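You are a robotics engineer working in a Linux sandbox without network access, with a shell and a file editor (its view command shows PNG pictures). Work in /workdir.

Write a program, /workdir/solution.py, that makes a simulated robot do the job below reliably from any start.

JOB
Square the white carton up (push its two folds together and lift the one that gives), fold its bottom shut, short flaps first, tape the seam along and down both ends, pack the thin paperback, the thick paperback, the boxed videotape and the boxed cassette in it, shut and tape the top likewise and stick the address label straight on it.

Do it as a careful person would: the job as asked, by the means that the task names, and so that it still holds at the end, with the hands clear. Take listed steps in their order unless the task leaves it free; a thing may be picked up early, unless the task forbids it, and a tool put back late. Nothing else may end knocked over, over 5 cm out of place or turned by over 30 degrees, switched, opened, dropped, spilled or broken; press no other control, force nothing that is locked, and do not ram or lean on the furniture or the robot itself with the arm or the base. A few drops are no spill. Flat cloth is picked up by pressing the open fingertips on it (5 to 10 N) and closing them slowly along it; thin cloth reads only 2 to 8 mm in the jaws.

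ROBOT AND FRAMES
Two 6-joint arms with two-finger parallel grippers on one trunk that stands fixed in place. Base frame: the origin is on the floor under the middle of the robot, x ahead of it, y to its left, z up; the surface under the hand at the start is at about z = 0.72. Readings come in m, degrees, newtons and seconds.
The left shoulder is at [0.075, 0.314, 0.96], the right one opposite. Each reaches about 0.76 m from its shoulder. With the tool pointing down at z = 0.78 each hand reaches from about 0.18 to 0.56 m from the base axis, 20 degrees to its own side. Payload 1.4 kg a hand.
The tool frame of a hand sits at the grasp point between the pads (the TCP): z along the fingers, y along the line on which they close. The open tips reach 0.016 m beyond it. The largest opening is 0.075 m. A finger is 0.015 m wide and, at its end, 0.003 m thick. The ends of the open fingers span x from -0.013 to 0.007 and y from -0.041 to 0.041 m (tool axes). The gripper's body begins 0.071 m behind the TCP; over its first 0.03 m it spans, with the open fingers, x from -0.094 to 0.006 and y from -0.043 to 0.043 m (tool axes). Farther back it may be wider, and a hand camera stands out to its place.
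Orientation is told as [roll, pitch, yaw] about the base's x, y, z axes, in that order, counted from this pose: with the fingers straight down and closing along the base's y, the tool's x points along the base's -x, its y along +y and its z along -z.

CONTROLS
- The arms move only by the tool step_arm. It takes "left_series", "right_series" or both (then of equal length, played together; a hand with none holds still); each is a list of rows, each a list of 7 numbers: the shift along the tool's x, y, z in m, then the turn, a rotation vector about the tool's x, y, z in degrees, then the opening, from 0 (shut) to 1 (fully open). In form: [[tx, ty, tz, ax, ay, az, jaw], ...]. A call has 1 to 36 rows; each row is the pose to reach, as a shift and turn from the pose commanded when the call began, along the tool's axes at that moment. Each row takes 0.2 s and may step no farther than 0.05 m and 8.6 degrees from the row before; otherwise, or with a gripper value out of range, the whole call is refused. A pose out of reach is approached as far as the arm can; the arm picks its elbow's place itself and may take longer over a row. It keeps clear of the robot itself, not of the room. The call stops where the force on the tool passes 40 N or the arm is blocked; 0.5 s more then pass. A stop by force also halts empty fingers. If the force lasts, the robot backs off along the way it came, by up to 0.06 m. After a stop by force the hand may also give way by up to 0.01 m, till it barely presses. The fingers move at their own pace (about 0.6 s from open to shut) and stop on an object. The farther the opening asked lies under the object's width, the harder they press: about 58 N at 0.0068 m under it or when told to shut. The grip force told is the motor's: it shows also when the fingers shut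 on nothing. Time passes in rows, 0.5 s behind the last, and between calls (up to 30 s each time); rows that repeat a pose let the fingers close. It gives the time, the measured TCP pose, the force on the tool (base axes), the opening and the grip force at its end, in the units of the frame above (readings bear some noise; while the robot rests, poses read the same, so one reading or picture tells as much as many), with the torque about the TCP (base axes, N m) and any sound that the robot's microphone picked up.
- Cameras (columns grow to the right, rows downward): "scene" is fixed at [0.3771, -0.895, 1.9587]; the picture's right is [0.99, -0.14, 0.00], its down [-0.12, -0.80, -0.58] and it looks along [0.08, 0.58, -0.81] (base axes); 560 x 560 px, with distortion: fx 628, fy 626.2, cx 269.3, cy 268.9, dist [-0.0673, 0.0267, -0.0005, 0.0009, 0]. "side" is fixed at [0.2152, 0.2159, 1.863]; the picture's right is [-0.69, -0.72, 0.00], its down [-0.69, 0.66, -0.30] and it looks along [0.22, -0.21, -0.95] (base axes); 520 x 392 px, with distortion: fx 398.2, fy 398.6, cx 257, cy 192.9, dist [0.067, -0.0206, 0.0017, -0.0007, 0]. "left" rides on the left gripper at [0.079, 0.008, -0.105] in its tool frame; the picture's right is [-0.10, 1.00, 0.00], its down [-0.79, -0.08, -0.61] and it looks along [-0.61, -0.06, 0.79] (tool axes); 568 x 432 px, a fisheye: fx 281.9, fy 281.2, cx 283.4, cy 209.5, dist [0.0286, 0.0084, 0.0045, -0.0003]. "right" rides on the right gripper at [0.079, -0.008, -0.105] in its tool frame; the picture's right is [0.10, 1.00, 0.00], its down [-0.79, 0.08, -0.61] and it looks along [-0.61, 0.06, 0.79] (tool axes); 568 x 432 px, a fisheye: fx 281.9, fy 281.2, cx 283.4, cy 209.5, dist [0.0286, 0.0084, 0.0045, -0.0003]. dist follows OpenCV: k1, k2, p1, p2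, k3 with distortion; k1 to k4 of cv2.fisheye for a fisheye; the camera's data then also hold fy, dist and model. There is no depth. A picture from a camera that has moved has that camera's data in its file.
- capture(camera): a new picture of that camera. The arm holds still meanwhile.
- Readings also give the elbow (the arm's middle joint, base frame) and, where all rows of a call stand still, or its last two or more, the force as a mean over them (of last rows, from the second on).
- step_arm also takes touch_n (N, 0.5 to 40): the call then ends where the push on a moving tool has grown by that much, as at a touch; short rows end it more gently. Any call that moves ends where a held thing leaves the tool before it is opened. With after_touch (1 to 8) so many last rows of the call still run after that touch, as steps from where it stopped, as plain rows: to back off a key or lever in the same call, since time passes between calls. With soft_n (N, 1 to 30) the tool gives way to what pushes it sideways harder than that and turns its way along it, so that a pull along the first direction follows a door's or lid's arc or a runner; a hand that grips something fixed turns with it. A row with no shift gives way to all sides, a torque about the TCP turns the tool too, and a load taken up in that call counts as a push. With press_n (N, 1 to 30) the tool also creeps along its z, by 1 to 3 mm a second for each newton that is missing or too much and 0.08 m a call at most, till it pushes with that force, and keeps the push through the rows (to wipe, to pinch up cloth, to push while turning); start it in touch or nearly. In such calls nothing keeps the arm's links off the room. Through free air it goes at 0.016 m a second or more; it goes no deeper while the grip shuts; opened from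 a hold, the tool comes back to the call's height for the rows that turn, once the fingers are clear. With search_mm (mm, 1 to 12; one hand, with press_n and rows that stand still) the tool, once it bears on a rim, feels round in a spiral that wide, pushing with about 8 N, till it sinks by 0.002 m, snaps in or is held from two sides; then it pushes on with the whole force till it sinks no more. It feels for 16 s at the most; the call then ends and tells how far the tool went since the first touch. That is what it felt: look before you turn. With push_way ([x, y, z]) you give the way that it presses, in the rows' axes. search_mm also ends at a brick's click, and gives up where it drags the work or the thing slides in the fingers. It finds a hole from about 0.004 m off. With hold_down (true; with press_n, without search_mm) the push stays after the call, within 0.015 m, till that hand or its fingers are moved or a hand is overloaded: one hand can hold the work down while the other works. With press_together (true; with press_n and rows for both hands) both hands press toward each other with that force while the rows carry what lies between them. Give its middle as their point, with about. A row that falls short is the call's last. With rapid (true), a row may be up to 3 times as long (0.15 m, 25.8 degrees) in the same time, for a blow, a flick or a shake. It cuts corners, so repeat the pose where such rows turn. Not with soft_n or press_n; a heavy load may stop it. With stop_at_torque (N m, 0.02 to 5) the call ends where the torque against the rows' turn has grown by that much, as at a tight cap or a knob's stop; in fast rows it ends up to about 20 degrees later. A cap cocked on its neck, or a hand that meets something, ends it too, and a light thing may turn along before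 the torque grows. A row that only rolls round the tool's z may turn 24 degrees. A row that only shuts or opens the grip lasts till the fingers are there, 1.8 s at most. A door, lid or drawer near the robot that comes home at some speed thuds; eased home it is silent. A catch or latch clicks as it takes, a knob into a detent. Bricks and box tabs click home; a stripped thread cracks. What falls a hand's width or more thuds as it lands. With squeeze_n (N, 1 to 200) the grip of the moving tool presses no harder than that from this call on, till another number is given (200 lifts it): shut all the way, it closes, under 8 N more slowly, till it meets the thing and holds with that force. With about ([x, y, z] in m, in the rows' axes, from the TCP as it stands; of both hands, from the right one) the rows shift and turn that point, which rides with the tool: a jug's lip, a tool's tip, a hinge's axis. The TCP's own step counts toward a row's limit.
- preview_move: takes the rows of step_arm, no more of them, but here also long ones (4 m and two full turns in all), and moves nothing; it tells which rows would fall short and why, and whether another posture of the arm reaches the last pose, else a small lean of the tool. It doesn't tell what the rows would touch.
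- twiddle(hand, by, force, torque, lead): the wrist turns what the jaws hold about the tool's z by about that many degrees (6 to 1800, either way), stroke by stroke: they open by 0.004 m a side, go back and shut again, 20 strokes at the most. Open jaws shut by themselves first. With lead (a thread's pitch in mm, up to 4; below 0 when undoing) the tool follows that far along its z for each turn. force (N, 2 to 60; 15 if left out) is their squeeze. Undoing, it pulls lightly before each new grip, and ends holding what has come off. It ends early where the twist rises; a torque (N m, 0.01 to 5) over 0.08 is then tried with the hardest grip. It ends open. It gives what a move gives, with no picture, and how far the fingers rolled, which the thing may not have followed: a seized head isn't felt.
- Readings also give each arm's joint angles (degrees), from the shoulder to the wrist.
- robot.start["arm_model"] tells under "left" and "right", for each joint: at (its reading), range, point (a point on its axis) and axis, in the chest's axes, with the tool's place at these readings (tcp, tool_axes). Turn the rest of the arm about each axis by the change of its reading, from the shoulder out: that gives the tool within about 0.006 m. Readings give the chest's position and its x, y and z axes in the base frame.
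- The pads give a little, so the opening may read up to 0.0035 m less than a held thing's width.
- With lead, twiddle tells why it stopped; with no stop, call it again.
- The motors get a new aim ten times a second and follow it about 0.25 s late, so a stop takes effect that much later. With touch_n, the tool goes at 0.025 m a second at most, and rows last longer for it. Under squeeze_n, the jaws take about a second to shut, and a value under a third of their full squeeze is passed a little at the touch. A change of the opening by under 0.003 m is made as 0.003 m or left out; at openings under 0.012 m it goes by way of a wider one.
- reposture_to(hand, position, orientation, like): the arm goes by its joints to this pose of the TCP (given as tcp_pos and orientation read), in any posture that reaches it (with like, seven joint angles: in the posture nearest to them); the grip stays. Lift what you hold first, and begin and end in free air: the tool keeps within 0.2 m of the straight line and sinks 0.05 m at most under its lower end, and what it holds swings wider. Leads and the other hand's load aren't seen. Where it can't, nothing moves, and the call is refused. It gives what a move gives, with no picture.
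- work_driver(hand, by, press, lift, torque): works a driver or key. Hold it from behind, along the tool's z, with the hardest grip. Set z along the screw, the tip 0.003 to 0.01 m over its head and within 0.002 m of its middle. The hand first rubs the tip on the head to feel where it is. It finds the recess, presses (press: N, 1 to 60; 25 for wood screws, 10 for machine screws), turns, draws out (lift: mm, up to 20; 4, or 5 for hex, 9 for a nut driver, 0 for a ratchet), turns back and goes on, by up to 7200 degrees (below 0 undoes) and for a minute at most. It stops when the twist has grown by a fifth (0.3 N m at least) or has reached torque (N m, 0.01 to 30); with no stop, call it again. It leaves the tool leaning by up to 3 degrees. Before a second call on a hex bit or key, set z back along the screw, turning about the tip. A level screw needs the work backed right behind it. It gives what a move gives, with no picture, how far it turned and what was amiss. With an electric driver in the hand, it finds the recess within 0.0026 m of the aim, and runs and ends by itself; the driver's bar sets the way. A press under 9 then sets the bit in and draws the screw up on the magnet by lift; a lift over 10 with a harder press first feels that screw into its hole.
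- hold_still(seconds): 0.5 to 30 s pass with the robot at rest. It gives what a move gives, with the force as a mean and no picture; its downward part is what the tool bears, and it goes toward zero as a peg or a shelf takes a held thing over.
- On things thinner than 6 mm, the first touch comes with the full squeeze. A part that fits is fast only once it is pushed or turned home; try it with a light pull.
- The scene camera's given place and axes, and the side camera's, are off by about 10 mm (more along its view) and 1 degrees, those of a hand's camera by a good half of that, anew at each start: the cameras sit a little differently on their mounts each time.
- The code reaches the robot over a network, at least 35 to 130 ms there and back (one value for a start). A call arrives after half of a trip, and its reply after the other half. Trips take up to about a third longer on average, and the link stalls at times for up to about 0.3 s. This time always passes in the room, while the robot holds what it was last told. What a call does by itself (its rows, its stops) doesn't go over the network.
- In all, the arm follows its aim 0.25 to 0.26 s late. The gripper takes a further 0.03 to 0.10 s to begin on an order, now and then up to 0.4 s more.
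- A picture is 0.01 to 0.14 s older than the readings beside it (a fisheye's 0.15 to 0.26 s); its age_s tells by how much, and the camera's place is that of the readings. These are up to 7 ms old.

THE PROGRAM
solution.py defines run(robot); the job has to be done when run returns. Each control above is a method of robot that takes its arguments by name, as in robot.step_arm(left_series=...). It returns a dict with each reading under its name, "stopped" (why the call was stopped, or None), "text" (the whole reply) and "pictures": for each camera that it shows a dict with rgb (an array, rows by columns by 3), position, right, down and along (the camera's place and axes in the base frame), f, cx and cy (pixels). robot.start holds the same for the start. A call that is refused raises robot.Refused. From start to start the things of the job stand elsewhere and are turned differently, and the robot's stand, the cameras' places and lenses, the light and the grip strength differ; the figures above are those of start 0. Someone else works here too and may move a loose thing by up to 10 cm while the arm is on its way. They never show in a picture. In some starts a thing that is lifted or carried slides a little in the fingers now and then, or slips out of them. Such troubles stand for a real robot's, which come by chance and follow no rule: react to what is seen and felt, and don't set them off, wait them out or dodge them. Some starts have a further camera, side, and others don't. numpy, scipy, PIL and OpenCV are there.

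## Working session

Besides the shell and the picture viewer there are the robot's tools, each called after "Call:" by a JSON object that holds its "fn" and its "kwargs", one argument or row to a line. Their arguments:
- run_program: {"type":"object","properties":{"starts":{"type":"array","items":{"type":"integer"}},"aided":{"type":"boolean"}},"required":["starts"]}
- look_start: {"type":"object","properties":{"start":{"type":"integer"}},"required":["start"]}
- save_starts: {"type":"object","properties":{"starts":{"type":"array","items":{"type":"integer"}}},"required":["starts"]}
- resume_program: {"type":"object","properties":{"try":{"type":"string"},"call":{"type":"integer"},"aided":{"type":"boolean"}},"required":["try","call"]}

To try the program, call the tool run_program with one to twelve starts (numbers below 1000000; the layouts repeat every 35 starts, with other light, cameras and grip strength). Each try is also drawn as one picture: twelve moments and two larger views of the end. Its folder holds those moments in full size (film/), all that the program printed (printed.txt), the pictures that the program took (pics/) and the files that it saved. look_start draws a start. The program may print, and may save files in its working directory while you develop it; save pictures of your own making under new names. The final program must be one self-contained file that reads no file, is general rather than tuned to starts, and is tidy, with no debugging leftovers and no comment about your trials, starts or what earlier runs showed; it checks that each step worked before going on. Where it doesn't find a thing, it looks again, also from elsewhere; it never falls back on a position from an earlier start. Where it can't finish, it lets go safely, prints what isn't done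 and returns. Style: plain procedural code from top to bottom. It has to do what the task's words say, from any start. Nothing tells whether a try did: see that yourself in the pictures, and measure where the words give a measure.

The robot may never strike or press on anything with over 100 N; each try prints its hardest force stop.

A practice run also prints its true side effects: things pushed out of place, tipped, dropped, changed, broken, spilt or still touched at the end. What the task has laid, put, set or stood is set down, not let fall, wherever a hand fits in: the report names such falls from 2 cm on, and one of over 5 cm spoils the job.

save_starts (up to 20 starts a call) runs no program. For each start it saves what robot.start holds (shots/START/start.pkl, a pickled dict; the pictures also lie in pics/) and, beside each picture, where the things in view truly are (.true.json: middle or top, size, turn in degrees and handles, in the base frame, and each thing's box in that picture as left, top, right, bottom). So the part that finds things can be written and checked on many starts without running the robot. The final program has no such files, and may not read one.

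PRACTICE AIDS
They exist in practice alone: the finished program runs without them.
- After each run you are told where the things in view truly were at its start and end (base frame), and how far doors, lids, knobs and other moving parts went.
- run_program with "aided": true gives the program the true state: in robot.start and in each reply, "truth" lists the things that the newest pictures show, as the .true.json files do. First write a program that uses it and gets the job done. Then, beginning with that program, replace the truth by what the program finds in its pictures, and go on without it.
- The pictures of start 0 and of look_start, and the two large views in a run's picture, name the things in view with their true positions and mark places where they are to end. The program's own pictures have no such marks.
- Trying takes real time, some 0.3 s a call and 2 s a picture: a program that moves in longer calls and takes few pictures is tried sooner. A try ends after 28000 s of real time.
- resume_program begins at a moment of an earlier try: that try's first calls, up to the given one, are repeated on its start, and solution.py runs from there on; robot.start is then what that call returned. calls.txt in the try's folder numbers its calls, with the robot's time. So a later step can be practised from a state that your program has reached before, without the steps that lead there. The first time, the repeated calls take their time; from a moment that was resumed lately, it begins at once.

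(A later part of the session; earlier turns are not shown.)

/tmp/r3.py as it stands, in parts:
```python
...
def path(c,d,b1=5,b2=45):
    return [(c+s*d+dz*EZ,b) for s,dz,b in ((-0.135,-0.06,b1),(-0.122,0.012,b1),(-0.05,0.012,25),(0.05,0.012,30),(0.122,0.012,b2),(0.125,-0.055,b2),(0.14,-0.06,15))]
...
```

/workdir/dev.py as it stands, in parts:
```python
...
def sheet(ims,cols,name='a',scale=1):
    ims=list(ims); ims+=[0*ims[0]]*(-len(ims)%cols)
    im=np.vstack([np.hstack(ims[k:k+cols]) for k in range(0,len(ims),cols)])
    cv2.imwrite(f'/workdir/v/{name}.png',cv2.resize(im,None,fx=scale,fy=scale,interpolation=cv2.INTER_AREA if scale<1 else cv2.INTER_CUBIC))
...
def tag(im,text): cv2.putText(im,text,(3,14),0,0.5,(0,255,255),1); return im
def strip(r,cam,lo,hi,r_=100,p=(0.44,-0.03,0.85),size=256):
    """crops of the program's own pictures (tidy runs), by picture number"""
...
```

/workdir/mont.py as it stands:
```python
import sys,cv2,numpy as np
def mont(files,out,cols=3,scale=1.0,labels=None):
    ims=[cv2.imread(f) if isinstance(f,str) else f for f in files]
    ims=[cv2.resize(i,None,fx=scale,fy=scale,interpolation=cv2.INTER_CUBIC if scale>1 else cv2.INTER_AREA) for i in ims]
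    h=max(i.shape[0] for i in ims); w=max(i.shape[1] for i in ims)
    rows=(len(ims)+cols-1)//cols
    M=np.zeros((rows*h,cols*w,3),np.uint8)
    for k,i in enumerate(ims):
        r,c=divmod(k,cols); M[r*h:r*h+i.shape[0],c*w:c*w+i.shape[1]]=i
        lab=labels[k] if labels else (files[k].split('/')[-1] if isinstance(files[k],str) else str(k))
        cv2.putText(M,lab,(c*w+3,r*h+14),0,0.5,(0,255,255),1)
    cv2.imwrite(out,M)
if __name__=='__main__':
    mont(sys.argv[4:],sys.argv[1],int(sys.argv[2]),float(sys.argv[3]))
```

```bash
cd /workdir && ./mk.sh src/main.py && wc -l solution.py && cat src/dbg.py | head -120
```

```text
2602 solution.py


# ---------------------------------------------------------------- debugging
import pickle as _pickle, base64 as _b64, zlib as _zlib
np.set_printoptions(precision=4, suppress=True, linewidth=200)
_shots = [0]
_RESUME = None


def log(*a):
    a = [round(float(x), 4) if isinstance(x, (float, np.floating)) else x for x in a]
    with open("log.txt", "a") as f:
        print(*a, file=f)


def show(tag, hands=HANDS):
    r = S["last"]
    out = f"[{tag}] t={r.get('time')} {(r.get('stopped') or '')[:70]}"
    for h in hands:
        m = S[h]
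        out += f"\n   {h[0]} p={m['p']} err={np.round((m['p'] - m['aim'][0]) * 1000)} rerr={np.round(rotvec(m['R'] @ m['aim'][1].T))} F={m['force']} w={m['width']} q={np.round(m['q'])}"
    log(out)


def snap(*names):
    return [look(n) for n in names or S["fixed"] if n in S]


def truth():
    return S["truth"]


def tt(tag=""):
    out = f"   T {tag} t={S['last'].get('time')}:"
    parts = []
    for n, t in truth().items():
        if not t.get("fresh"):
            continue
        if n == "white carton":
            out += f" C{t['centre']} yaw {t['yaw']} tilt {t['tilt']};"
        elif "now" in t:
            w = n.split()
            parts.append(f"{w[3][0]}{w[2][0]}={t['now']:g}")
    log(out, " ".join(sorted(parts)))


class _Proxy:
    def __init__(self, robot, n):
        self._r, self.n, self.start, self.Refused = robot, n, robot.start, robot.Refused

    def __getattr__(self, name):
        f = getattr(self._r, name)

        def call(**kw):
            _save()
            r = f(**kw)
            self.n += 1
            _seen(r)
            if r.get("stopped") and "as much as was asked" not in r["stopped"]:
                log("   !! call", self.n, name, r["stopped"][:150])
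            if "sound" in r.get("text", "") or "heard" in r.get("text", ""):
                log("   ~~ call", self.n, [l for l in r["text"].split("\n") if "sound" in l or "heard" in l])
            return r
        return call


def _seen(r):
    for t in S.setdefault("truth", {}).values():
        t["fresh"] = False
    for t in r.get("truth") or []:
        S["truth"][t["name"]] = dict(t, fresh=True)


_saved = set()
def _save(force=False):
    if S["robot"].n in _saved and not force:
        return
    _saved.add(S["robot"].n)
    st = {k: v for k, v in S.items() if k not in ("robot", "cams")}
    st["last"] = {k: v for k, v in st["last"].items() if k != "pictures"}
    with open("states.pkl", "ab") as f:
        _pickle.dump((S["robot"].n, st), f)


_play = play
def play(tracks, **options):
    _save()
    return _play(tracks, **options)


def mark(name):
    _save(True)
    log("#### mark", name, "call", S["robot"].n, "t", S["last"].get("time"))


_begin = begin
def begin(robot):
    if _RESUME:
        states = _pickle.loads(_zlib.decompress(_b64.b64decode(_RESUME)))
        key = lambda r: np.r_[r["left_joint angles"], r["right_joint angles"], r["time"]]
        n, st = min(states, key=lambda s: np.abs(key(s[1]["last"]) - key(robot.start)).sum())
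        S.update(st)
        S["room"]["trunk"] = [box((-0.035, 0, 0.665), (0.41, 0.92, 0.41))]
        for h in HANDS:
            S[h] = {**dict(load=[], weight=None, unsure=False), **S[h]}
        S["robot"] = _Proxy(robot, n)
        note(robot.start if "left_joint angles" in robot.start else S["last"])
    else:
        _begin(_Proxy(robot, 0))
    _seen(robot.start)
    return S["robot"]


_look = look
def look(h):
    cam = _look(h)
    ok, jpg = cv2.imencode(".png", cam["rgb"])
    _pickle.dump(dict(cam=dict(cam, rgb=jpg), truth=S.get("truth"), n=S["robot"].n, state={k: v for k, v in S.items() if k not in ('robot', 'last', 'truth', 'cams')}), open(f"look_{S['robot'].n:04d}_{h}.pkl", "wb"))
    return cam
```

Call:
{"fn": "run_program", "kwargs": {
  "starts": [128,132],
  "aided": true
}}

```text
start 128: the program ran to its end; ended at 1131 s after 775 calls; force stops 0; side effects: none; picture: runs/123_start128/film.png
truly, at the start (base frame, m): white carton middle [0.486, -0.02, 0.722], turned -65.0 degrees; thin paperback middle [0.586, 0.195, 0.782], turned 116.0 degrees; white carton inside top [0.434, -0.044, 0.798], turned -65.0 degrees; thick paperback middle [0.561, 0.245, 0.783], turned 116.0 degrees; boxed videotape middle [0.535, 0.298, 0.78], turned 116.0 degrees; boxed cassette middle [0.511, 0.345, 0.763], turned 116.0 degrees; address label middle [0.388, -0.53, 0.803], turned -91.0 degrees; white carton left bottom flap middle [0.383, -0.029, 0.728], turned to 0.0 degrees (shut 90.0, open 0.0); white carton front bottom flap middle [0.394, -0.062, 0.722], turned to 0.0 degrees (shut 90.0, open 0.0); white carton back bottom flap middle [0.457, -0.198, 0.731], turned to 0.0 degrees (shut 90.0, open 0.0); white carton left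 wall middle [0.471, 0.012, 0.728], turned to 2.0 degrees (shut 90.0, open 0.0); white carton back wall middle [0.549, -0.155, 0.731], turned to 178.0 degrees (shut 90.0, open 0.0); white carton right wall middle [0.564, -0.187, 0.724], turned to 2.0 degrees (shut 90.0, open 0.0); white carton left top flap middle [0.559, 0.053, 0.728], turned to 0.0 degrees (shut 90.0, open 0.0); white carton front top flap middle [0.578, 0.023, 0.722], turned to 0.0 degrees (shut 90.0, open 0.0); order rack middle [0.549, 0.27, 0.735], turned 116.0 degrees
truly, at the end (base frame, m): white carton middle [0.487, -0.023, 0.785], turned -92.0 degrees; white carton inside top [0.41, -0.021, 0.728], turned -92.0 degrees; address label middle [0.389, -0.025, 0.85], turned -3.0 degrees; white carton right top flap middle [0.408, -0.095, 0.844], turned to 89.9 degrees (shut 90.0, open 0.0); white carton left top flap middle [0.413, 0.053, 0.844], turned to 89.9 degrees (shut 90.0, open 0.0); white carton back top flap middle [0.372, -0.02, 0.848], turned to 90.2 degrees (shut 90.0, open 0.0); white carton right wall middle [0.406, -0.133, 0.785], turned to 89.9 degrees (shut 90.0, open 0.0); white carton left wall middle [0.414, 0.091, 0.785], turned to 89.9 degrees (shut 90.0, open 0.0); white carton front top flap middle [0.449, -0.022, 0.848], turned to 90.1 degrees (shut 90.0, open 0.0); white carton back wall middle [0.333, -0.019, 0.785], turned to 90.1 degrees (shut 90.0, open 0.0); blue tape gun middle [0.451, -0.389, 0.757], turned 1.0 degrees; order rack middle [0.549, 0.27, 0.735], turned 116.0 degrees; taping board middle [0.455, -0.463, 0.724], turned -91.0 degrees; label feeder middle [0.414, -0.53, 0.765], turned -91.0 degrees
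truly, parts that move: white carton left bottom flap turns from 90 (shut) to 0 (open) degrees: 0 at the start, -0.1 to 107 on the way, 89.7 at the end; white carton front bottom flap turns from 90 (shut) to 0 (open) degrees: 0 at the start, -4.4 to 90.3 on the way, 90 at the end; white carton back bottom flap turns from 90 (shut) to 0 (open) degrees: 0 at the start, -31.8 to 90.3 on the way, 90 at the end; white carton left wall turns from 90 (shut) to 0 (open) degrees: 2 at the start, 2 to 135.1 on the way, 89.9 at the end; white carton back wall turns from 90 (shut) to 0 (open) degrees: 178 at the start, 45 to 178 on the way, 90.1 at the end; white carton right wall turns from 90 (shut) to 0 (open) degrees: 2 at the start, 2 to 135.1 on the way, 89.9 at the end; white carton left top flap turns from 90 (shut) to 0 (open) degrees: 0 at the start, 0 to 94.1 on the way, 89.9 at the end; white carton front top flap turns from 90 (shut) to 0 (open) degrees: 0 at the start, -8.9 to 90.3 on the way, 90.1 at the end
The carton is packed, taped and labelled.

start 132: the program ran to its end; ended at 1333 s after 944 calls; force stops 0; side effects: none; picture: runs/123_start132/film.png
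truly, at the start (base frame, m): white carton middle [0.446, 0.068, 0.722], turned -84.0 degrees; thin paperback middle [0.417, 0.274, 0.782], turned 88.0 degrees; white carton inside top [0.389, 0.062, 0.798], turned -84.0 degrees; thick paperback middle [0.418, 0.33, 0.783], turned 88.0 degrees; boxed videotape middle [0.42, 0.39, 0.78], turned 88.0 degrees; boxed cassette middle [0.422, 0.443, 0.763], turned 88.0 degrees; address label middle [0.485, -0.428, 0.803], turned -80.0 degrees; white carton back bottom flap middle [0.36, -0.091, 0.731], turned to 0.0 degrees (shut 90.0, open 0.0); white carton left bottom flap middle [0.346, 0.093, 0.728], turned to 0.0 degrees (shut 90.0, open 0.0); white carton front bottom flap middle [0.345, 0.058, 0.722], turned to 0.0 degrees (shut 90.0, open 0.0); order rack middle [0.419, 0.358, 0.735], turned 88.0 degrees; white carton left wall middle [0.443, 0.103, 0.728], turned to 2.0 degrees (shut 90.0, open 0.0); white carton back wall middle [0.461, -0.081, 0.731], turned to 178.0 degrees (shut 90.0, open 0.0); white carton left top flap middle [0.54, 0.112, 0.728], turned to 0.0 degrees (shut 90.0, open 0.0); white carton front top flap middle [0.547, 0.078, 0.722], turned to 0.0 degrees (shut 90.0, open 0.0); white carton back top flap middle [0.562, -0.072, 0.731], turned to 0.0 degrees (shut 90.0, open 0.0)
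truly, at the end (base frame, m): white carton middle [0.516, -0.033, 0.785], turned -95.0 degrees; address label middle [0.419, -0.027, 0.85], turned -6.0 degrees; white carton right top flap middle [0.432, -0.1, 0.844], turned to 89.9 degrees (shut 90.0, open 0.0); white carton back top flap middle [0.4, -0.023, 0.848], turned to 90.2 degrees (shut 90.0, open 0.0); white carton left top flap middle [0.446, 0.047, 0.844], turned to 89.9 degrees (shut 90.0, open 0.0); white carton right wall middle [0.429, -0.138, 0.785], turned to 89.8 degrees (shut 90.0, open 0.0); white carton left wall middle [0.449, 0.085, 0.785], turned to 89.8 degrees (shut 90.0, open 0.0); white carton front top flap middle [0.478, -0.03, 0.848], turned to 90.1 degrees (shut 90.0, open 0.0); white carton back wall middle [0.362, -0.02, 0.785], turned to 90.2 degrees (shut 90.0, open 0.0); order rack middle [0.419, 0.358, 0.735], turned 88.0 degrees; blue tape gun middle [0.523, -0.278, 0.757], turned 12.0 degrees; label feeder middle [0.511, -0.424, 0.765], turned -80.0 degrees; taping board middle [0.537, -0.35, 0.724], turned -80.0 degrees
truly, parts that move: white carton back bottom flap turns from 90 (shut) to 0 (open) degrees: 0 at the start, -10.8 to 90.3 on the way, 90 at the end; white carton left bottom flap turns from 90 (shut) to 0 (open) degrees: 0 at the start, -0.2 to 104.5 on the way, 89.7 at the end; white carton front bottom flap turns from 90 (shut) to 0 (open) degrees: 0 at the start, -5.3 to 90.3 on the way, 90 at the end; white carton left wall turns from 90 (shut) to 0 (open) degrees: 2 at the start, 2 to 135 on the way, 89.8 at the end; white carton back wall turns from 90 (shut) to 0 (open) degrees: 178 at the start, 45 to 178 on the way, 90.2 at the end; white carton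 left top flap turns from 90 (shut) to 0 (open) degrees: 0 at the start, 0 to 94.1 on the way, 89.9 at the end; white carton front top flap turns from 90 (shut) to 0 (open) degrees: 0 at the start, -10.6 to 90.3 on the way, 90.1 at the end; white carton back top flap turns from 90 (shut) to 0 (open) degrees: 0 at the start, -0.4 to 90.3 on the way, 90.2 at the end
The carton is packed, taped and labelled.
```

```bash
cd /workdir && grep -n -A40 "mark.*long bottom" runs/123_start128/log.txt | head -120 | cut -c1-220; echo ======; sed -n 1,110p runs/123_start132/log.txt | cut -c1-200
```

```text
79:#### mark fold the long bottom flaps call 200 t 346.1
80-   find gun [ 0.354 -0.408] 0.0 0.29
81-   room at gun 0.0171
82-   G taken n 208 handle [ 358. -408.  757.] 1.0 0 w 0.022 grip [20.  0. -2.] true [16.  1. -2.] rot [ 0.  -0.   0.3] err [2. 1. 2.] q [-17.  39. 108.  33.  90. -17.]
83-   G carried 0.025 n 210 handle [ 268. -447.  782.] 33.0 1 w 0.022 grip [20.  0. -2.] true [14.  2. -2.] rot [ 0.   0.4 -1. ] err [-3.  2. -0.] q [-25.  21. 131.  29.  90. -56.]
84-#### mark parked call 212 t 362.6
85-   bring 0 0.0195
86-   [creased] t=369.8 n=218 at [426. -50. 859.] az 134.4 sh 90 fl [88. 46. 87. 39.] seen 0.84 | err [-1. -0. -1.] -0.5 tilt 90 | b41 f43 l86 l90 r86
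87-   [held] t=379.9 n=228 at [425. -50. 859.] az 134.4 sh 90 fl [90. 87. 90. 87.] seen 0.82 | err [-0. -0. -1.] -0.5 tilt 90 | b90 f90 l90 l90 r90
88-        l tip [47. -2.  4.] err [-58.  -4.  64.] rerr [-1. 18. -0.] F [ 0. -1. 17.] w 0.0439
89-#### mark held call 228 t 379.9
90-   find gun [ 0.27 -0.45] 34.2 0.26
91-   room at gun 0.0206
92-   G taken n 235 handle [ 269. -449.  757.] 34.0 0 w 0.022 grip [40.  0. -3.] true [39. -2. -3.] rot [ 0.  -0.   0.3] err [ 0. -0.  1.] q [-39.  22. 140.  18.  88. 107.]
93-   see gun [-0.5 -1.3  1.6] 0.6074 0.022
94-   see gun [ 0.3 -1.4 -0.5] 0.6328 0.022
95-   [fetched] t=401.0 n=241 at [425. -50. 860.] az 134.4 sh 90 fl [90. 87. 90. 86.] seen 0.94 | err [-0. -0. -0.] -0.5 tilt 90 | b90 f90 l90 l90 r90
96-   see gun [-0.1 -1.4  0.1] 0.6445 0.022
97-   R 244 [-145.  -55.  -59.    0.    0.] is [-141.    3.  -51.] [-142.   -1.  -55.] beta -60 trim [-3. -2. -3.] carton [0. 0. 1.] -45.0
98-   ~~ call 245 ['heard: rip']
99-   see gun [ 0.1 -1.6  0. ] 0.6414 0.022
100-   R 247 [-126.  -55.  -59.    4.    0.] is [-125.   -4.  -56.] [-125.   -6.  -59.] beta -60 trim [-3.  0. -2.] carton [0. 0. 1.] -45.0
101-   ~~ call 248 ['heard: rip']
102-   see gun [-0.1 -1.7  0.2] 0.6406 0.022
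103-   R 250 [-126.  -25.  -59.    4.    0.] is [-125.   -3.  -25.] [-125.   -5.  -28.] beta -59 trim [-3.  3. -1.] carton [0. 0. 1.] -45.0
104-   ~~ call 251 ['heard: rip']
105-   see gun [-0.  -1.7  0. ] 0.6488 0.022
106-   R 253 [-126.    3.  -58.    3.    0.] is [-115.    5.   12.] [-117.    3.    9.] beta -61 trim [-3. -1. -7.] carton [0. 0. 1.] -45.0
107-   see gun [-1.3 -1.3  0.9] 0.6019 0.022
108-   R 256 [-102.   33.    0.    0.    0.] is [-102.    2.   28.] [-102.   -6.   28.] beta -1 trim [-3. -2. -4.] carton [0. 0. 1.] -45.0
109-   ~~ call 257 ['heard: rip']
110-   see gun [ 1.2 -1.6 -0.8] 0.6316 0.022
111-   R 259 [-100.   16.    0.    0.   -5.] is [-99.  -3.  15.] [-100.   -6.   14.] beta 0 trim [-3. -0. -4.] carton [0. 0. 1.] -45.0
112-   ~~ call 260 ['heard: rip']
113-   see gun [-1.2 -1.3  0.8] 0.5983 0.022
114-   R 262 [-70.  16.   3.   0.  -6.] is [-81.  -2.  14.] [-81.  -8.  14.] beta 4 trim [ 4.  1. -4.] carton [0. 0. 1.] -45.0
115-   ~~ call 263 ['heard: rip']
116-   see gun [ 1.1 -1.6 -0.7] 0.6206 0.022
117-   R 265 [-30.  16.   3.   0.  -6.] is [-35.  -5.  16.] [-36.  -9.  15.] beta 5 trim [ 8.  5. -4.] carton [0. 0. 1.] -45.0
118-   ~~ call 266 ['heard: rip']
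119-   see gun [ 0.1 -1.6 -0.1] 0.6234 0.022
======
   find flat carton [ 0.445 -0.004] -83.5 0.28
   find board [ 0.53  -0.345] 10.5 0.15
   find gun [ 0.428 -0.314] 13.5 0.08
   find label [ 0.48  -0.424] 10.2 0.54
   find rack [0.41 0.36] -1.0 0.51
#### mark find the things call 29 t 38.9
   room -0.0117 [ 0.445 -0.004  0.72 ] -83.5 [-0.0298 -0.0034  0.    ] (0, 16)
   slid to [   0.4901    0.0329 -101.4032]
   find flat carton [0.498 0.035] -99.2 0.21
   room -0.0111 [0.4981 0.0348 0.72  ] -99.1532 [0. 0. 0.] (0, 16)
   slid to [   0.4917    0.0362 -101.0509]
   find flat carton [0.494 0.035] -98.3 0.21
   room -0.0112 [0.4937 0.0351 0.72  ] -98.3009 [0. 0. 0.] (0, 16)
   slid to [   0.4917    0.0362 -101.0509]
   find flat carton [0.494 0.036] -99.1 0.22
   room -0.0108 [0.4937 0.0361 0.72  ] -99.0509 [0. 0. 0.] (0, 16)
   slid to [   0.4917    0.0362 -101.0509]
   find flat carton [0.495 0.035] -99.6 0.22
   room -0.011 [0.4947 0.0351 0.72  ] -99.5509 [0. 0. 0.] (0, 16)
   slid to [   0.4917    0.0362 -101.0509]
   find flat carton [0.497 0.035] -100.6 0.23
   room -0.0039 [0.4967 0.0351 0.72  ] -100.5509 [0. 0. 0.] (0, 16)
   slid to [   0.4814    0.0329 -103.2745]
   find flat carton [0.479 0.033] -102.3 0.21
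   room -0.0111 [0.4794 0.0329 0.72  ] -102.2745 [-0.0293  0.0064  0.    ] (0, 16)
   slid to [   0.4752    0.0345 -104.6052]
   find flat carton [0.479 0.033] -102.4 0.21
   room -0.0107 [0.4792 0.0334 0.72  ] -102.3552 [-0.0293  0.0064  0.    ] (0, 16)
   slid to [   0.4752    0.0345 -104.6052]
   find flat carton [0.478 0.034] -102.9 0.22
   room -0.0097 [0.4782 0.0344 0.72  ] -102.8552 [-0.0292  0.0067  0.    ] (0, 16)
   slid to [   0.4752    0.0345 -104.6052]
   find flat carton [0.479 0.033] -102.9 0.2
   room -0.0103 [0.4792 0.0334 0.72  ] -102.8552 [-0.0292  0.0067  0.    ] (0, 16)
   slid to [   0.4752    0.0345 -104.6052]
   find flat carton [0.478 0.034] -103.4 0.22
   room -0.0093 [0.4782 0.0344 0.72  ] -103.3552 [-0.0292  0.0069  0.    ] (0, 16)
   slid to [   0.4752    0.0345 -104.6052]
   find flat carton [0.479 0.033] -102.9 0.21
   room -0.0103 [0.4792 0.0334 0.72  ] -102.8552 [-0.0292  0.0067  0.    ] (0, 16)
   slid to [   0.4752    0.0345 -104.6052]
   find flat carton [0.478 0.033] -102.9 0.23
   room -0.0103 [0.4782 0.0334 0.72  ] -102.8552 [-0.0292  0.0067  0.    ] (0, 16)
#### mark placed call 233 t 369.8
   landed 0.3 3.0 7.6 5.7 (0, 16)
      in [ -1.    0.   -2.5 386. ] [-3. -1.]
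      in [ -1.    1.7  -2.9 386. ] [-3. -3.]
      in [ -0.7   3.8  -0.7 386.3] [-2. -3.]
      in [ -0.4   4.3   0.  383.6] [-2. -2.]
      in [ -1.2   4.3   0.6 379.9] [-3. -3.]
      in [ -0.5   3.8   0.4 377.5] [-1. -2.]
      in [  0.4   3.5   0.5 375.1] [-3. -2.]
      in [ -0.1   3.2   0.9 371.6] [-2. -3.]
      in [  2.3   2.5  -0.4 371. ] [-3. -0.]
      in [  3.    2.8   0.1 368.8] [-3.  0.]
      in [  3.8   2.7   0.3 366.6] [-3. -0.]
      in [  5.4   2.5   0.9 365.3] [-4. -0.]
      in [  8.8   1.9   0.6 365.8] [-6.  1.]
   planted [-3.   1.3  1.6] [-0.8  0.3  9.1] 0.3664
   bitten [-2.9  3.   0.7] [-1.6 10.9  8.4] 0.3704
   T 40 t=402.0: bb=0 bf=0.1 bl=0 br=0 tl=0 tr=0 wb=138.3 wl=41.7 wr=41.7
   span 0.3487 [-0.8  4.1  1.7]
   square [ -3.7 -14.1  14.6] [0.7 2.4 0.6] 0.2314
   T 92 t=404.6: bb=0 bf=0.1 bl=0 br=0 tb=0 tl=0 tr=0 wb=73.3 wl=106.7 wr=106.7
   pressed 0.0 [ 1.5 -0.1  6.4]
   over 138 [-4.5 -7.2 20.3]
   T over t=411.0: bb=0 bf=0.1 bl=0 br=0 tb=0 tf=0.4 tr=0 wb=45 wl=135 wr=135
   fit [ 0.4661 -0.0329  0.8   ] -105.208 91.7573 0.9072
   T after t=432.0: C[0.473, -0.039, 0.722] yaw -105.0 tilt 0; bb=0 bf=0.1 bl=0 br=0 tb=0 tr=0 wb=88.3 wl=91.7 wr=91.7
#### mark square the carton up call 278 t 432.0
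   stand [ 0.0287 39.7712 29.4311] 0.0243 [ 0.44  -0.03   0.858] 130.0 0.0164
   width 0.0085
   [stood] t=465.0 n=298 at [441. -20. 859.] az 132.0 sh 82 fl [-0. -0. -1. -2.] seen 0.82 | err [ 2. -2.  0.] -0.3 tilt 90 | b1 f0 l0 l82 r0
#### mark stand the carton bottom up call 298 t 465.0
   bring 0 1.0
   flap 0 0.0025
#### mark crease the near bottom flap call 313 t 483.3
   bring 0 1.0
   [creased 0] t=487.1 n=319 at [438. -14. 859.] az 132.4 sh 83 fl [25. -2.  1. -1.] seen 0.85 | err [-0. -2.  1.] 0.1 tilt 90 | b1 f-2 l24 l83 r0
   flap 2 0.0029
   [creased 2] t=502.0 n=330 at [441. -14. 859.] az 132.7 sh 84 fl [23.  3. 26. -0.] seen 0.83 | err [ 0. -2.  1.] 0.3 tilt 90 | b-2 f-2 l24 l84 r24
   [bear] t=508.5 n=334 at [444. -16. 859.] az 131.0 sh 88 fl [105.   4.  24.   0.] seen 0.86 | err [-2. -3.  1.] 0.7 tilt 90 | b-2 f-1 l104 l88 r25
        l tip [65. 10. -5.] err [-32.  -4.  57.] rerr [-4. 14. -1.] F [ 5.  2. 17.] w 0.0
   [pressed] t=515.5 n=337 at [444. -18. 859.] az 130.4 sh 89 fl [106.  -1. 110.   0.] seen 0.89 | err [-4. -6.  1.] 1.1 tilt 90 | b-2 f-1 l104 l89 r119
        r tip [-41.   4. -24.] err [  0. -12.  10.] rerr [-3. -0.  1.] F [ 1. -0.  4.] w 0.0454
   [slid] t=518.5 n=340 at [444. -18. 859.] az 129.9 sh 89 fl [108.  -1. 110.  -0.] seen 0.94 | err [-4. -6.  1.] 0.6 tilt 90 | b-2 f-1 l104 l89 r96
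        r tip [-5. 19. -7.] err [-3. -6. -1.] rerr [-1.  1.  1.] F [-2. -8.  2.] w 0.0751
   [plugged] t=523.0 n=345 at [438. -16. 859.] az 128.3 sh 89 fl [108.   3. 110.  -0.] seen 0.92 | err [ 0. -2.  1.] -0.0 tilt 90 | b-2 f-1 l93 l89 r109
        r tip [ -7.  20. -23.] err [-2. -2.  1.] rerr [-1.  0.  1.] F [-0.  2.  2.] w 0.0749
   flap 3 0.0027
   bent 20 0.0027 [3.3 0.5 4.7]
   bent 54 0.0027 [0.9 0.  4.3]
   bent 78 0.0027 [ 1.  -1.   3.8]
   lean 70
   [78] t=538.8 n=355 at [438. -16. 859.] az 128.3 sh 89 fl [108.   3. 110.  -0.] seen 0.92 | err [-1. -1.  1.] -0.0 tilt 90 | b74 f-1 l88 l88 r89
        l tip [ 85. -22.  17.] err [-3.  2.  5.] rerr [ 2.  2. -0.] F [-1. -0.  4.] w 0.0027
#### mark fold the short bottom flaps call 357 t 557.5
   parking [-0.1953 -0.0021 39.2027] 0.02
   bring 0 -0.0038
   carry [  0.434  -0.046 134.681  29.155  34.699   0.671  33.469  38.     -0.583] 0.0178 0.0218
   [squeezed] t=578.2 n=368 at [456.  -5. 859.] az 128.9 sh 88 fl [87. -2. 88. 43.] seen 0.83 | err [-0. -1.  1.] -1.4 tilt 90 | b42 f-1 l84 l88 r88
        l tip [117.   2. -71.] err [ 27.  -1. -19.] rerr [-1. -8.  0.] F [ 7. -1. -2.] w 0.0
        r tip [-113.    1.  -74.] err [-22.  -4. -10.] rerr [-1.  6. -1.] F [-5.  4. -2.] w 0.0
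   [carried] t=591.8 n=376 at [434. -43. 860.] az 136.4 sh 87 fl [86. -3. 87. 45.] seen 0.85 | err [ 2. -3.  2.] 0.1 tilt 90 | b42 f-1 l84 l88 r88
   bring 1 0.0216
   flap 1 0.0025
   bent 78 0.0025 [-1.6 -0.3  4.2]
   lean 76
   [78] t=605.0 n=386 at [434. -43. 860.] az 136.4 sh 87 fl [86.  0. 87. 45.] seen 0.85 | err [-2. -5.  1.] 0.1 tilt 90 | b37 f75 l89 l89 r88
        l tip [90. 20. 17.] err [-2. -3.  4.] rerr [-3.  2.  1.] F [1. 1. 4.] w 0.0025
```

```bash
cd /workdir && rm -f v/a.png && python3 - <<'E'
exec(open('dev.py').read())
import os
fs=sorted(glob.glob('runs/122_start128/pics/*_right.png'))
print([os.path.basename(f) for f in fs][-22:])
ims=[tag(cv2.imread(f),os.path.basename(f)) for f in fs[-14:-2]]
sheet(ims,4,scale=0.7)
E
```

```text
['151_right.png', '196_right.png', '200_right.png', '211_right.png', '226_right.png', '230_right.png', '236_right.png', '240_right.png', '246_right.png', '255_right.png', '259_right.png', '270_right.png', '274_right.png', '283_right.png', '287_right.png', '297_right.png', '305_right.png', '309_right.png', '318_right.png', '322_right.png', '331_right.png', '335_right.png']
```

View /workdir/v/a.png

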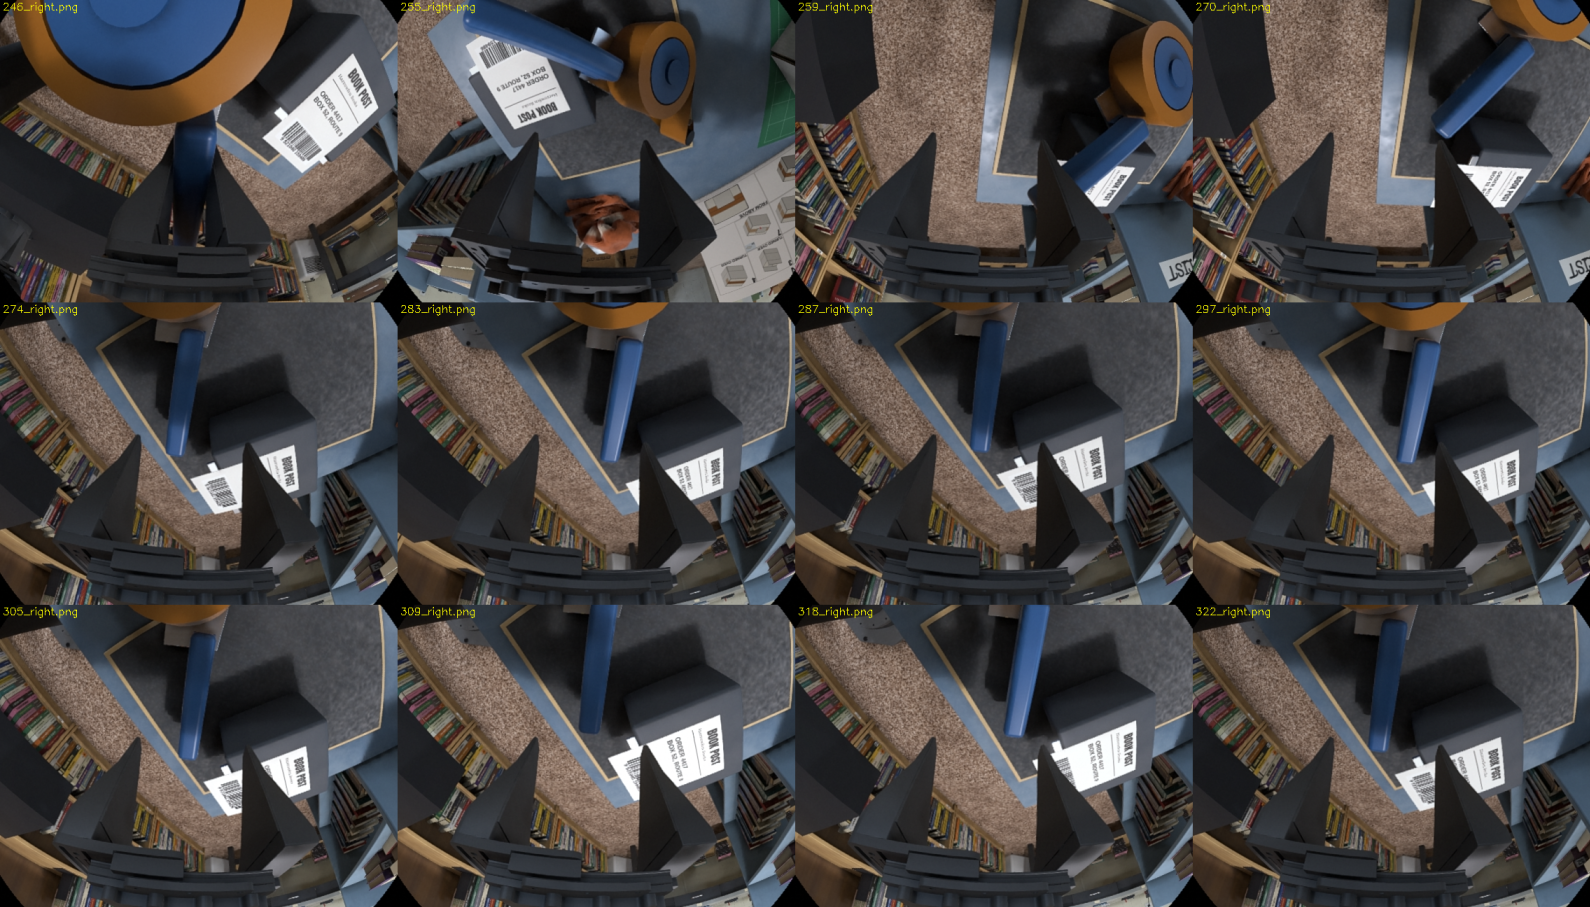

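```bash
cd /workdir && rm -f v/a.png && python3 - <<'E'
exec(open('dev.py').read())
import os
print([os.path.basename(f) for f in sorted(glob.glob('runs/122_start128/pics/*.png')) if int(os.path.basename(f)[:3])>=222])
ims=strip('122_start128','scene',222,335,90,(0.38,-0.4,0.76),300)
sheet(ims[:20],5)
E
sed -n 1,400p src/tape.py
```

```text
['223_scene.png', '224_side.png', '225_left.png', '226_right.png', '228_scene.png', '229_side.png', '230_right.png', '234_scene.png', '235_side.png', '236_right.png', '238_scene.png', '239_side.png', '240_right.png', '246_right.png', '252_scene.png', '253_side.png', '255_right.png', '257_scene.png', '258_side.png', '259_right.png', '268_scene.png', '269_side.png', '270_right.png', '272_scene.png', '273_side.png', '274_right.png', '281_scene.png', '282_side.png', '283_right.png', '285_scene.png', '286_side.png', '287_right.png', '295_scene.png', '296_side.png', '297_right.png', '303_scene.png', '304_side.png', '305_right.png', '307_scene.png', '308_side.png', '309_right.png', '316_scene.png', '317_side.png', '318_right.png', '320_scene.png', '321_side.png', '322_right.png', '329_scene.png', '330_side.png', '331_right.png', '333_scene.png', '334_side.png', '335_right.png']


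# ---------------------------------------------------------------- taping

ON_WALL, ON_TOP = LONG / 2 + CARD + 0.012, CARD + 0.012


def gun_way(d, z, slant, grip=None):
    """The way point that puts the roller's middle at a point by the rim; the handle leans by slant along the seam."""
    (seam, _, up), grip = S["carton"]["R"].T, grip or S["grip"]
    x, y = -up * cosd(slant) - seam * sind(slant), -seam * cosd(slant) + up * sind(slant)
    R = np.column_stack([x, y, np.cross(x, y)])
    return rim_at(d, 0, z) + R @ (grip[0] - ROLLER), R @ grip[1], 0.0


def roller_now():
    hand, c = S["right"], S["carton"]
    return (hand["p"] + hand["R"] @ S["grip"][1].T @ (ROLLER - S["grip"][0]) - rim_at()) @ c["R"]


def roll(*steps, hold=(), step=0.008):
    """Leads the roller through steps (d, z, slant, push along the seam, push upward), and tells what was heard.
    What the roller then lacks is added to later steps, unless that would lessen their push."""
    R, ways = S["carton"]["R"], []
    for d, z, slant, along, up in steps:
        push = vec(along, 0, up)
        ways.append(leaning("right", moved(gun_way(d, z, slant), R @ (S["trim"] * (S["trim"] * push >= 0))), R @ push, rim_at(d, 0, z)))
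    reply = go(right=ways, left=list(hold) or S["hold"], step=step, turn=6, rest=1)
    S["hold"] = (S["hold"], *hold)[-1]
    see_gun()
    if reply["stopped"]:
        S["trim"] = 0.5 * S["trim"]
    else:
        lack = (vec(d, 0, z) - roller_now()) * (along == 0, 1, up == 0)
        S["trim"] = np.clip(S["trim"] + np.clip(0.7 * lack, -0.008, 0.008), -0.02, 0.02)
    report(steps[-1])
    return reply["text"].partition("heard:")[2]


def side_hold(force, above=0.0, jaw=0.0):
    """The left hand bearing on the far long flap, clear of the gun's track."""
    R = axes(S["carton"]["R"] @ rot(EZ, 150) @ vec(sind(68), 0, -cosd(68)), x=-EZ) @ rot(EZ, -79)
    return leaning("left", finger(rim_at(0.085, -0.062, CARD + above), R, jaw), force)


def room_to_tape(c):
    """The least room that the right arm with the gun would have by a carton: to it, in its joints and to the left arm."""
    kept, S["carton"] = S["carton"], c
    hold, gun, walls = arm_balls("left", *side_hold(-14 * EZ)), gun_load(*TAPING_GRIP), panels(c)
    taking = np.vstack([arm_balls("right", *over_gun(S["parking"], TAPING_GRIP, lift, 0.64)) for lift in (0, 0.07)])
    least = min(gap(taking, walls) - 0.012, gap(gun_balls(S["parking"]), walls))
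    for point in ((-0.175, -0.045, -59), (0.14, -0.014, 56), (ON_WALL, -0.055, 56)):
        p, R, _ = gun_way(*point, TAPING_GRIP)
        balls = np.vstack([arm_balls("right", p, R, 0.3), np.c_[p + gun[:, :3] @ R.T, gun[:, 3]]])
        least = min(least, solve("right", p, R)[1] / 700, between(hold, balls))
    S["carton"] = kept
    return least


def fetch_gun():
    """Brings the gun to the carton's far end; if it slides or tips in the fingers on the way, it is laid down and taken anew."""
    def held_well():
        see_gun()
        at, R = S["grip"]
        return abs(at[0] - TAPING_GRIP[0][0]) < 0.013 and np.linalg.norm(rotvec(R @ TAPING_GRIP[1].T)) < 10
    for _ in range(4):
        take_gun(TAPING_GRIP)
        go(right=over_gun(S["gun"], S["grip"], 0.1), step=0.02, rest=1)
        if held_well():
            travel("right", gun_way(-0.175, -0.045, -59), rest=1)
            if held_well():
                return
        park_held_gun()
    raise Trouble("the tape gun doesn't stay in the fingers")


def tape_far_end():
    held, seam = S["carton"], S["carton"]["R"][:, 0]
    watch(); check("fetched")
    if apart(held, S["carton"], 0.012, 5):
        raise Again("the carton was moved")
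    put_carton(held)
    S["trim"], S["hold"] = np.zeros(3), on_both(90, -18 * EZ)
    roll((-0.145, -0.055, -59, 0, 0))
    for push in (4, 6, 8):
        roll((-ON_WALL, -0.055, -59, 0, 0), (-ON_WALL, -0.055, -59, push, 0), hold=[S["hold"], on_both(90, -18 * EZ + (1 - push) * seam)])
        if "rip" in roll((-ON_WALL, -0.025, -59, push, 0)):
            break
        roll((-ON_WALL - 0.004, -0.025, -59, 0, 0), (-ON_WALL - 0.004, -0.055, -59, 0, 0), hold=[on_both(90, -18 * EZ)])
    roll((-ON_WALL, 0.003, -58, push - 1, 0))
    roll((-0.135, 0.008, -56, 0, 0), (-0.13, 0.03, -40, 0, 0), (-0.102, 0.033, 0, 0, 0), hold=[on_both(90, -18 * EZ)], step=0.015)


def tape_along():
    """Rolls along the seam; half way, the left hand moves from the seam to the side."""
    for d in (-0.1, -0.092, -0.084):
        roll((d, 0.033, 0, 0, 0), (d, ON_TOP, 0, 0, 0), (d, ON_TOP, 0, 0, -5))
        if roller_now()[0] > -0.112:
            break
        roll((-0.125, 0.035, 0, 0, 0))
    for d in (-0.07, -0.03, 0.015):
        roll((d, ON_TOP, 3, 0, -6))
    go(left=[on_both(90, 0 * EZ, 0.01, 0.085), on_both(90, 0 * EZ, 0.035, 0.13)])
    travel("left", side_hold(0 * EZ, 0.035))
    S["hold"] = side_hold(-14 * EZ)
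    go(left=[side_hold(0 * EZ, 0.004), S["hold"]], step=0.012, rest=1)
    watch(); check("hold", ["left"]); mark("hold")
    for d, slant, push in ((0.06, 12, 6), (0.11, 20, 4.5)):
        roll((d, ON_TOP, slant, 0, -push))


def tape_near_end():
    """Rolls down the near end, and tips the gun till its blade cuts the tape."""
    roll((0.112, 0.028, 24, 0, 0), (0.138, 0.022, 42, 0, 0), (0.14, -0.014, 56, 0, 0), step=0.015)
    roll((ON_WALL, -0.014, 56, 0, 0), (ON_WALL, -0.014, 56, -4, 0), hold=[S["hold"], side_hold(-14 * EZ + 2.5 * S["carton"]["R"][:, 0])])
    for z in (-0.035, -0.055):
        roll((ON_WALL, z, 56, -4, 0))
    for slant in (28, 20, 12):
        heard = roll((ON_WALL, -0.055, slant + 16, -3, 0), (ON_WALL, -0.055, slant, -3, 0))
        heard += roll((0.145, -0.055, slant, 0, 0), hold=[side_hold(-14 * EZ)])
        if "snap" in heard:
            break
    roll((0.15, -0.045, 30, 0, 0), (0.145, 0.04, 20, 0, 0), (-0.04, 0.08, 0, 0, 0), step=0.02)
    free = side_hold(0 * EZ, 0.012, 0.1)
    go(left=[side_hold(0 * EZ, 0.004), free, moved(free, 0.03 * (EZ - 2 * free[1][:, 2]))], step=0.015)


def brown(cams, points, out):
    """The part of some points on a face of the carton, of those in view, at which tape shows; None if they are hidden."""
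    shown = seen = np.zeros(len(points), bool)
    across = vec(-0.05, 0, 0.05)[:, None] * S["carton"]["R"][:, 1]
    for cam in cams:
        values, clear = sample(cam, paint(cam, "warm"), project(cam, points[:, None] + across))
        clear = clear.all(1) & (unit(cam["at"] - points[0]) @ out > 0.2)
        shown, seen = shown | clear & (values[:, 1] - values[:, ::2].min(1) > 0.3), seen | clear
    return shown.sum() / seen.sum() if seen.mean() > 0.5 else None


def tape_shows():
    """Whether the pictures show tape along the seam and down both ends; a hand goes to look at an end that is hidden."""
    seam, _, up = S["carton"]["R"].T
    parts = [brown(S["cams"], np.array([rim_at(d, 0, CARD) for d in np.linspace(-0.1, 0.1, 21)]), up)]
    for side, h, sideways in ((-1, "right", 58), (1, "left", 0)):
        points = np.array([rim_at(side * (LONG / 2 + CARD), 0, z) for z in np.linspace(-0.036, -0.008, 8)])
        parts.append(brown(S["cams"], points, side * seam))
        if parts[-1] is None:
            parts[-1] = brown([view(h, points[0], sideways, 0.26)], points, side * seam)
            aside(h)
    log("   brown", parts)
    return all(part is None or part > 0.7 for part in parts)


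def tape_seam():
    """Lays one strip up the far end, along the seam and down the near end."""
    park_gun(); mark("parked")
    hold_shut(); mark("held")
    fetch_gun()
    tape_far_end()
    S["heard"] = ""
    tape_along()
    torn = "snap" in S["heard"]
    tape_near_end()
    park_held_gun()
    locate(); check("off")
    if torn or S["carton"]["flaps"][0, 1::2].min() < 70 or not tape_shows():
        raise Again("the tape doesn't lie along the seam and down both ends")
```

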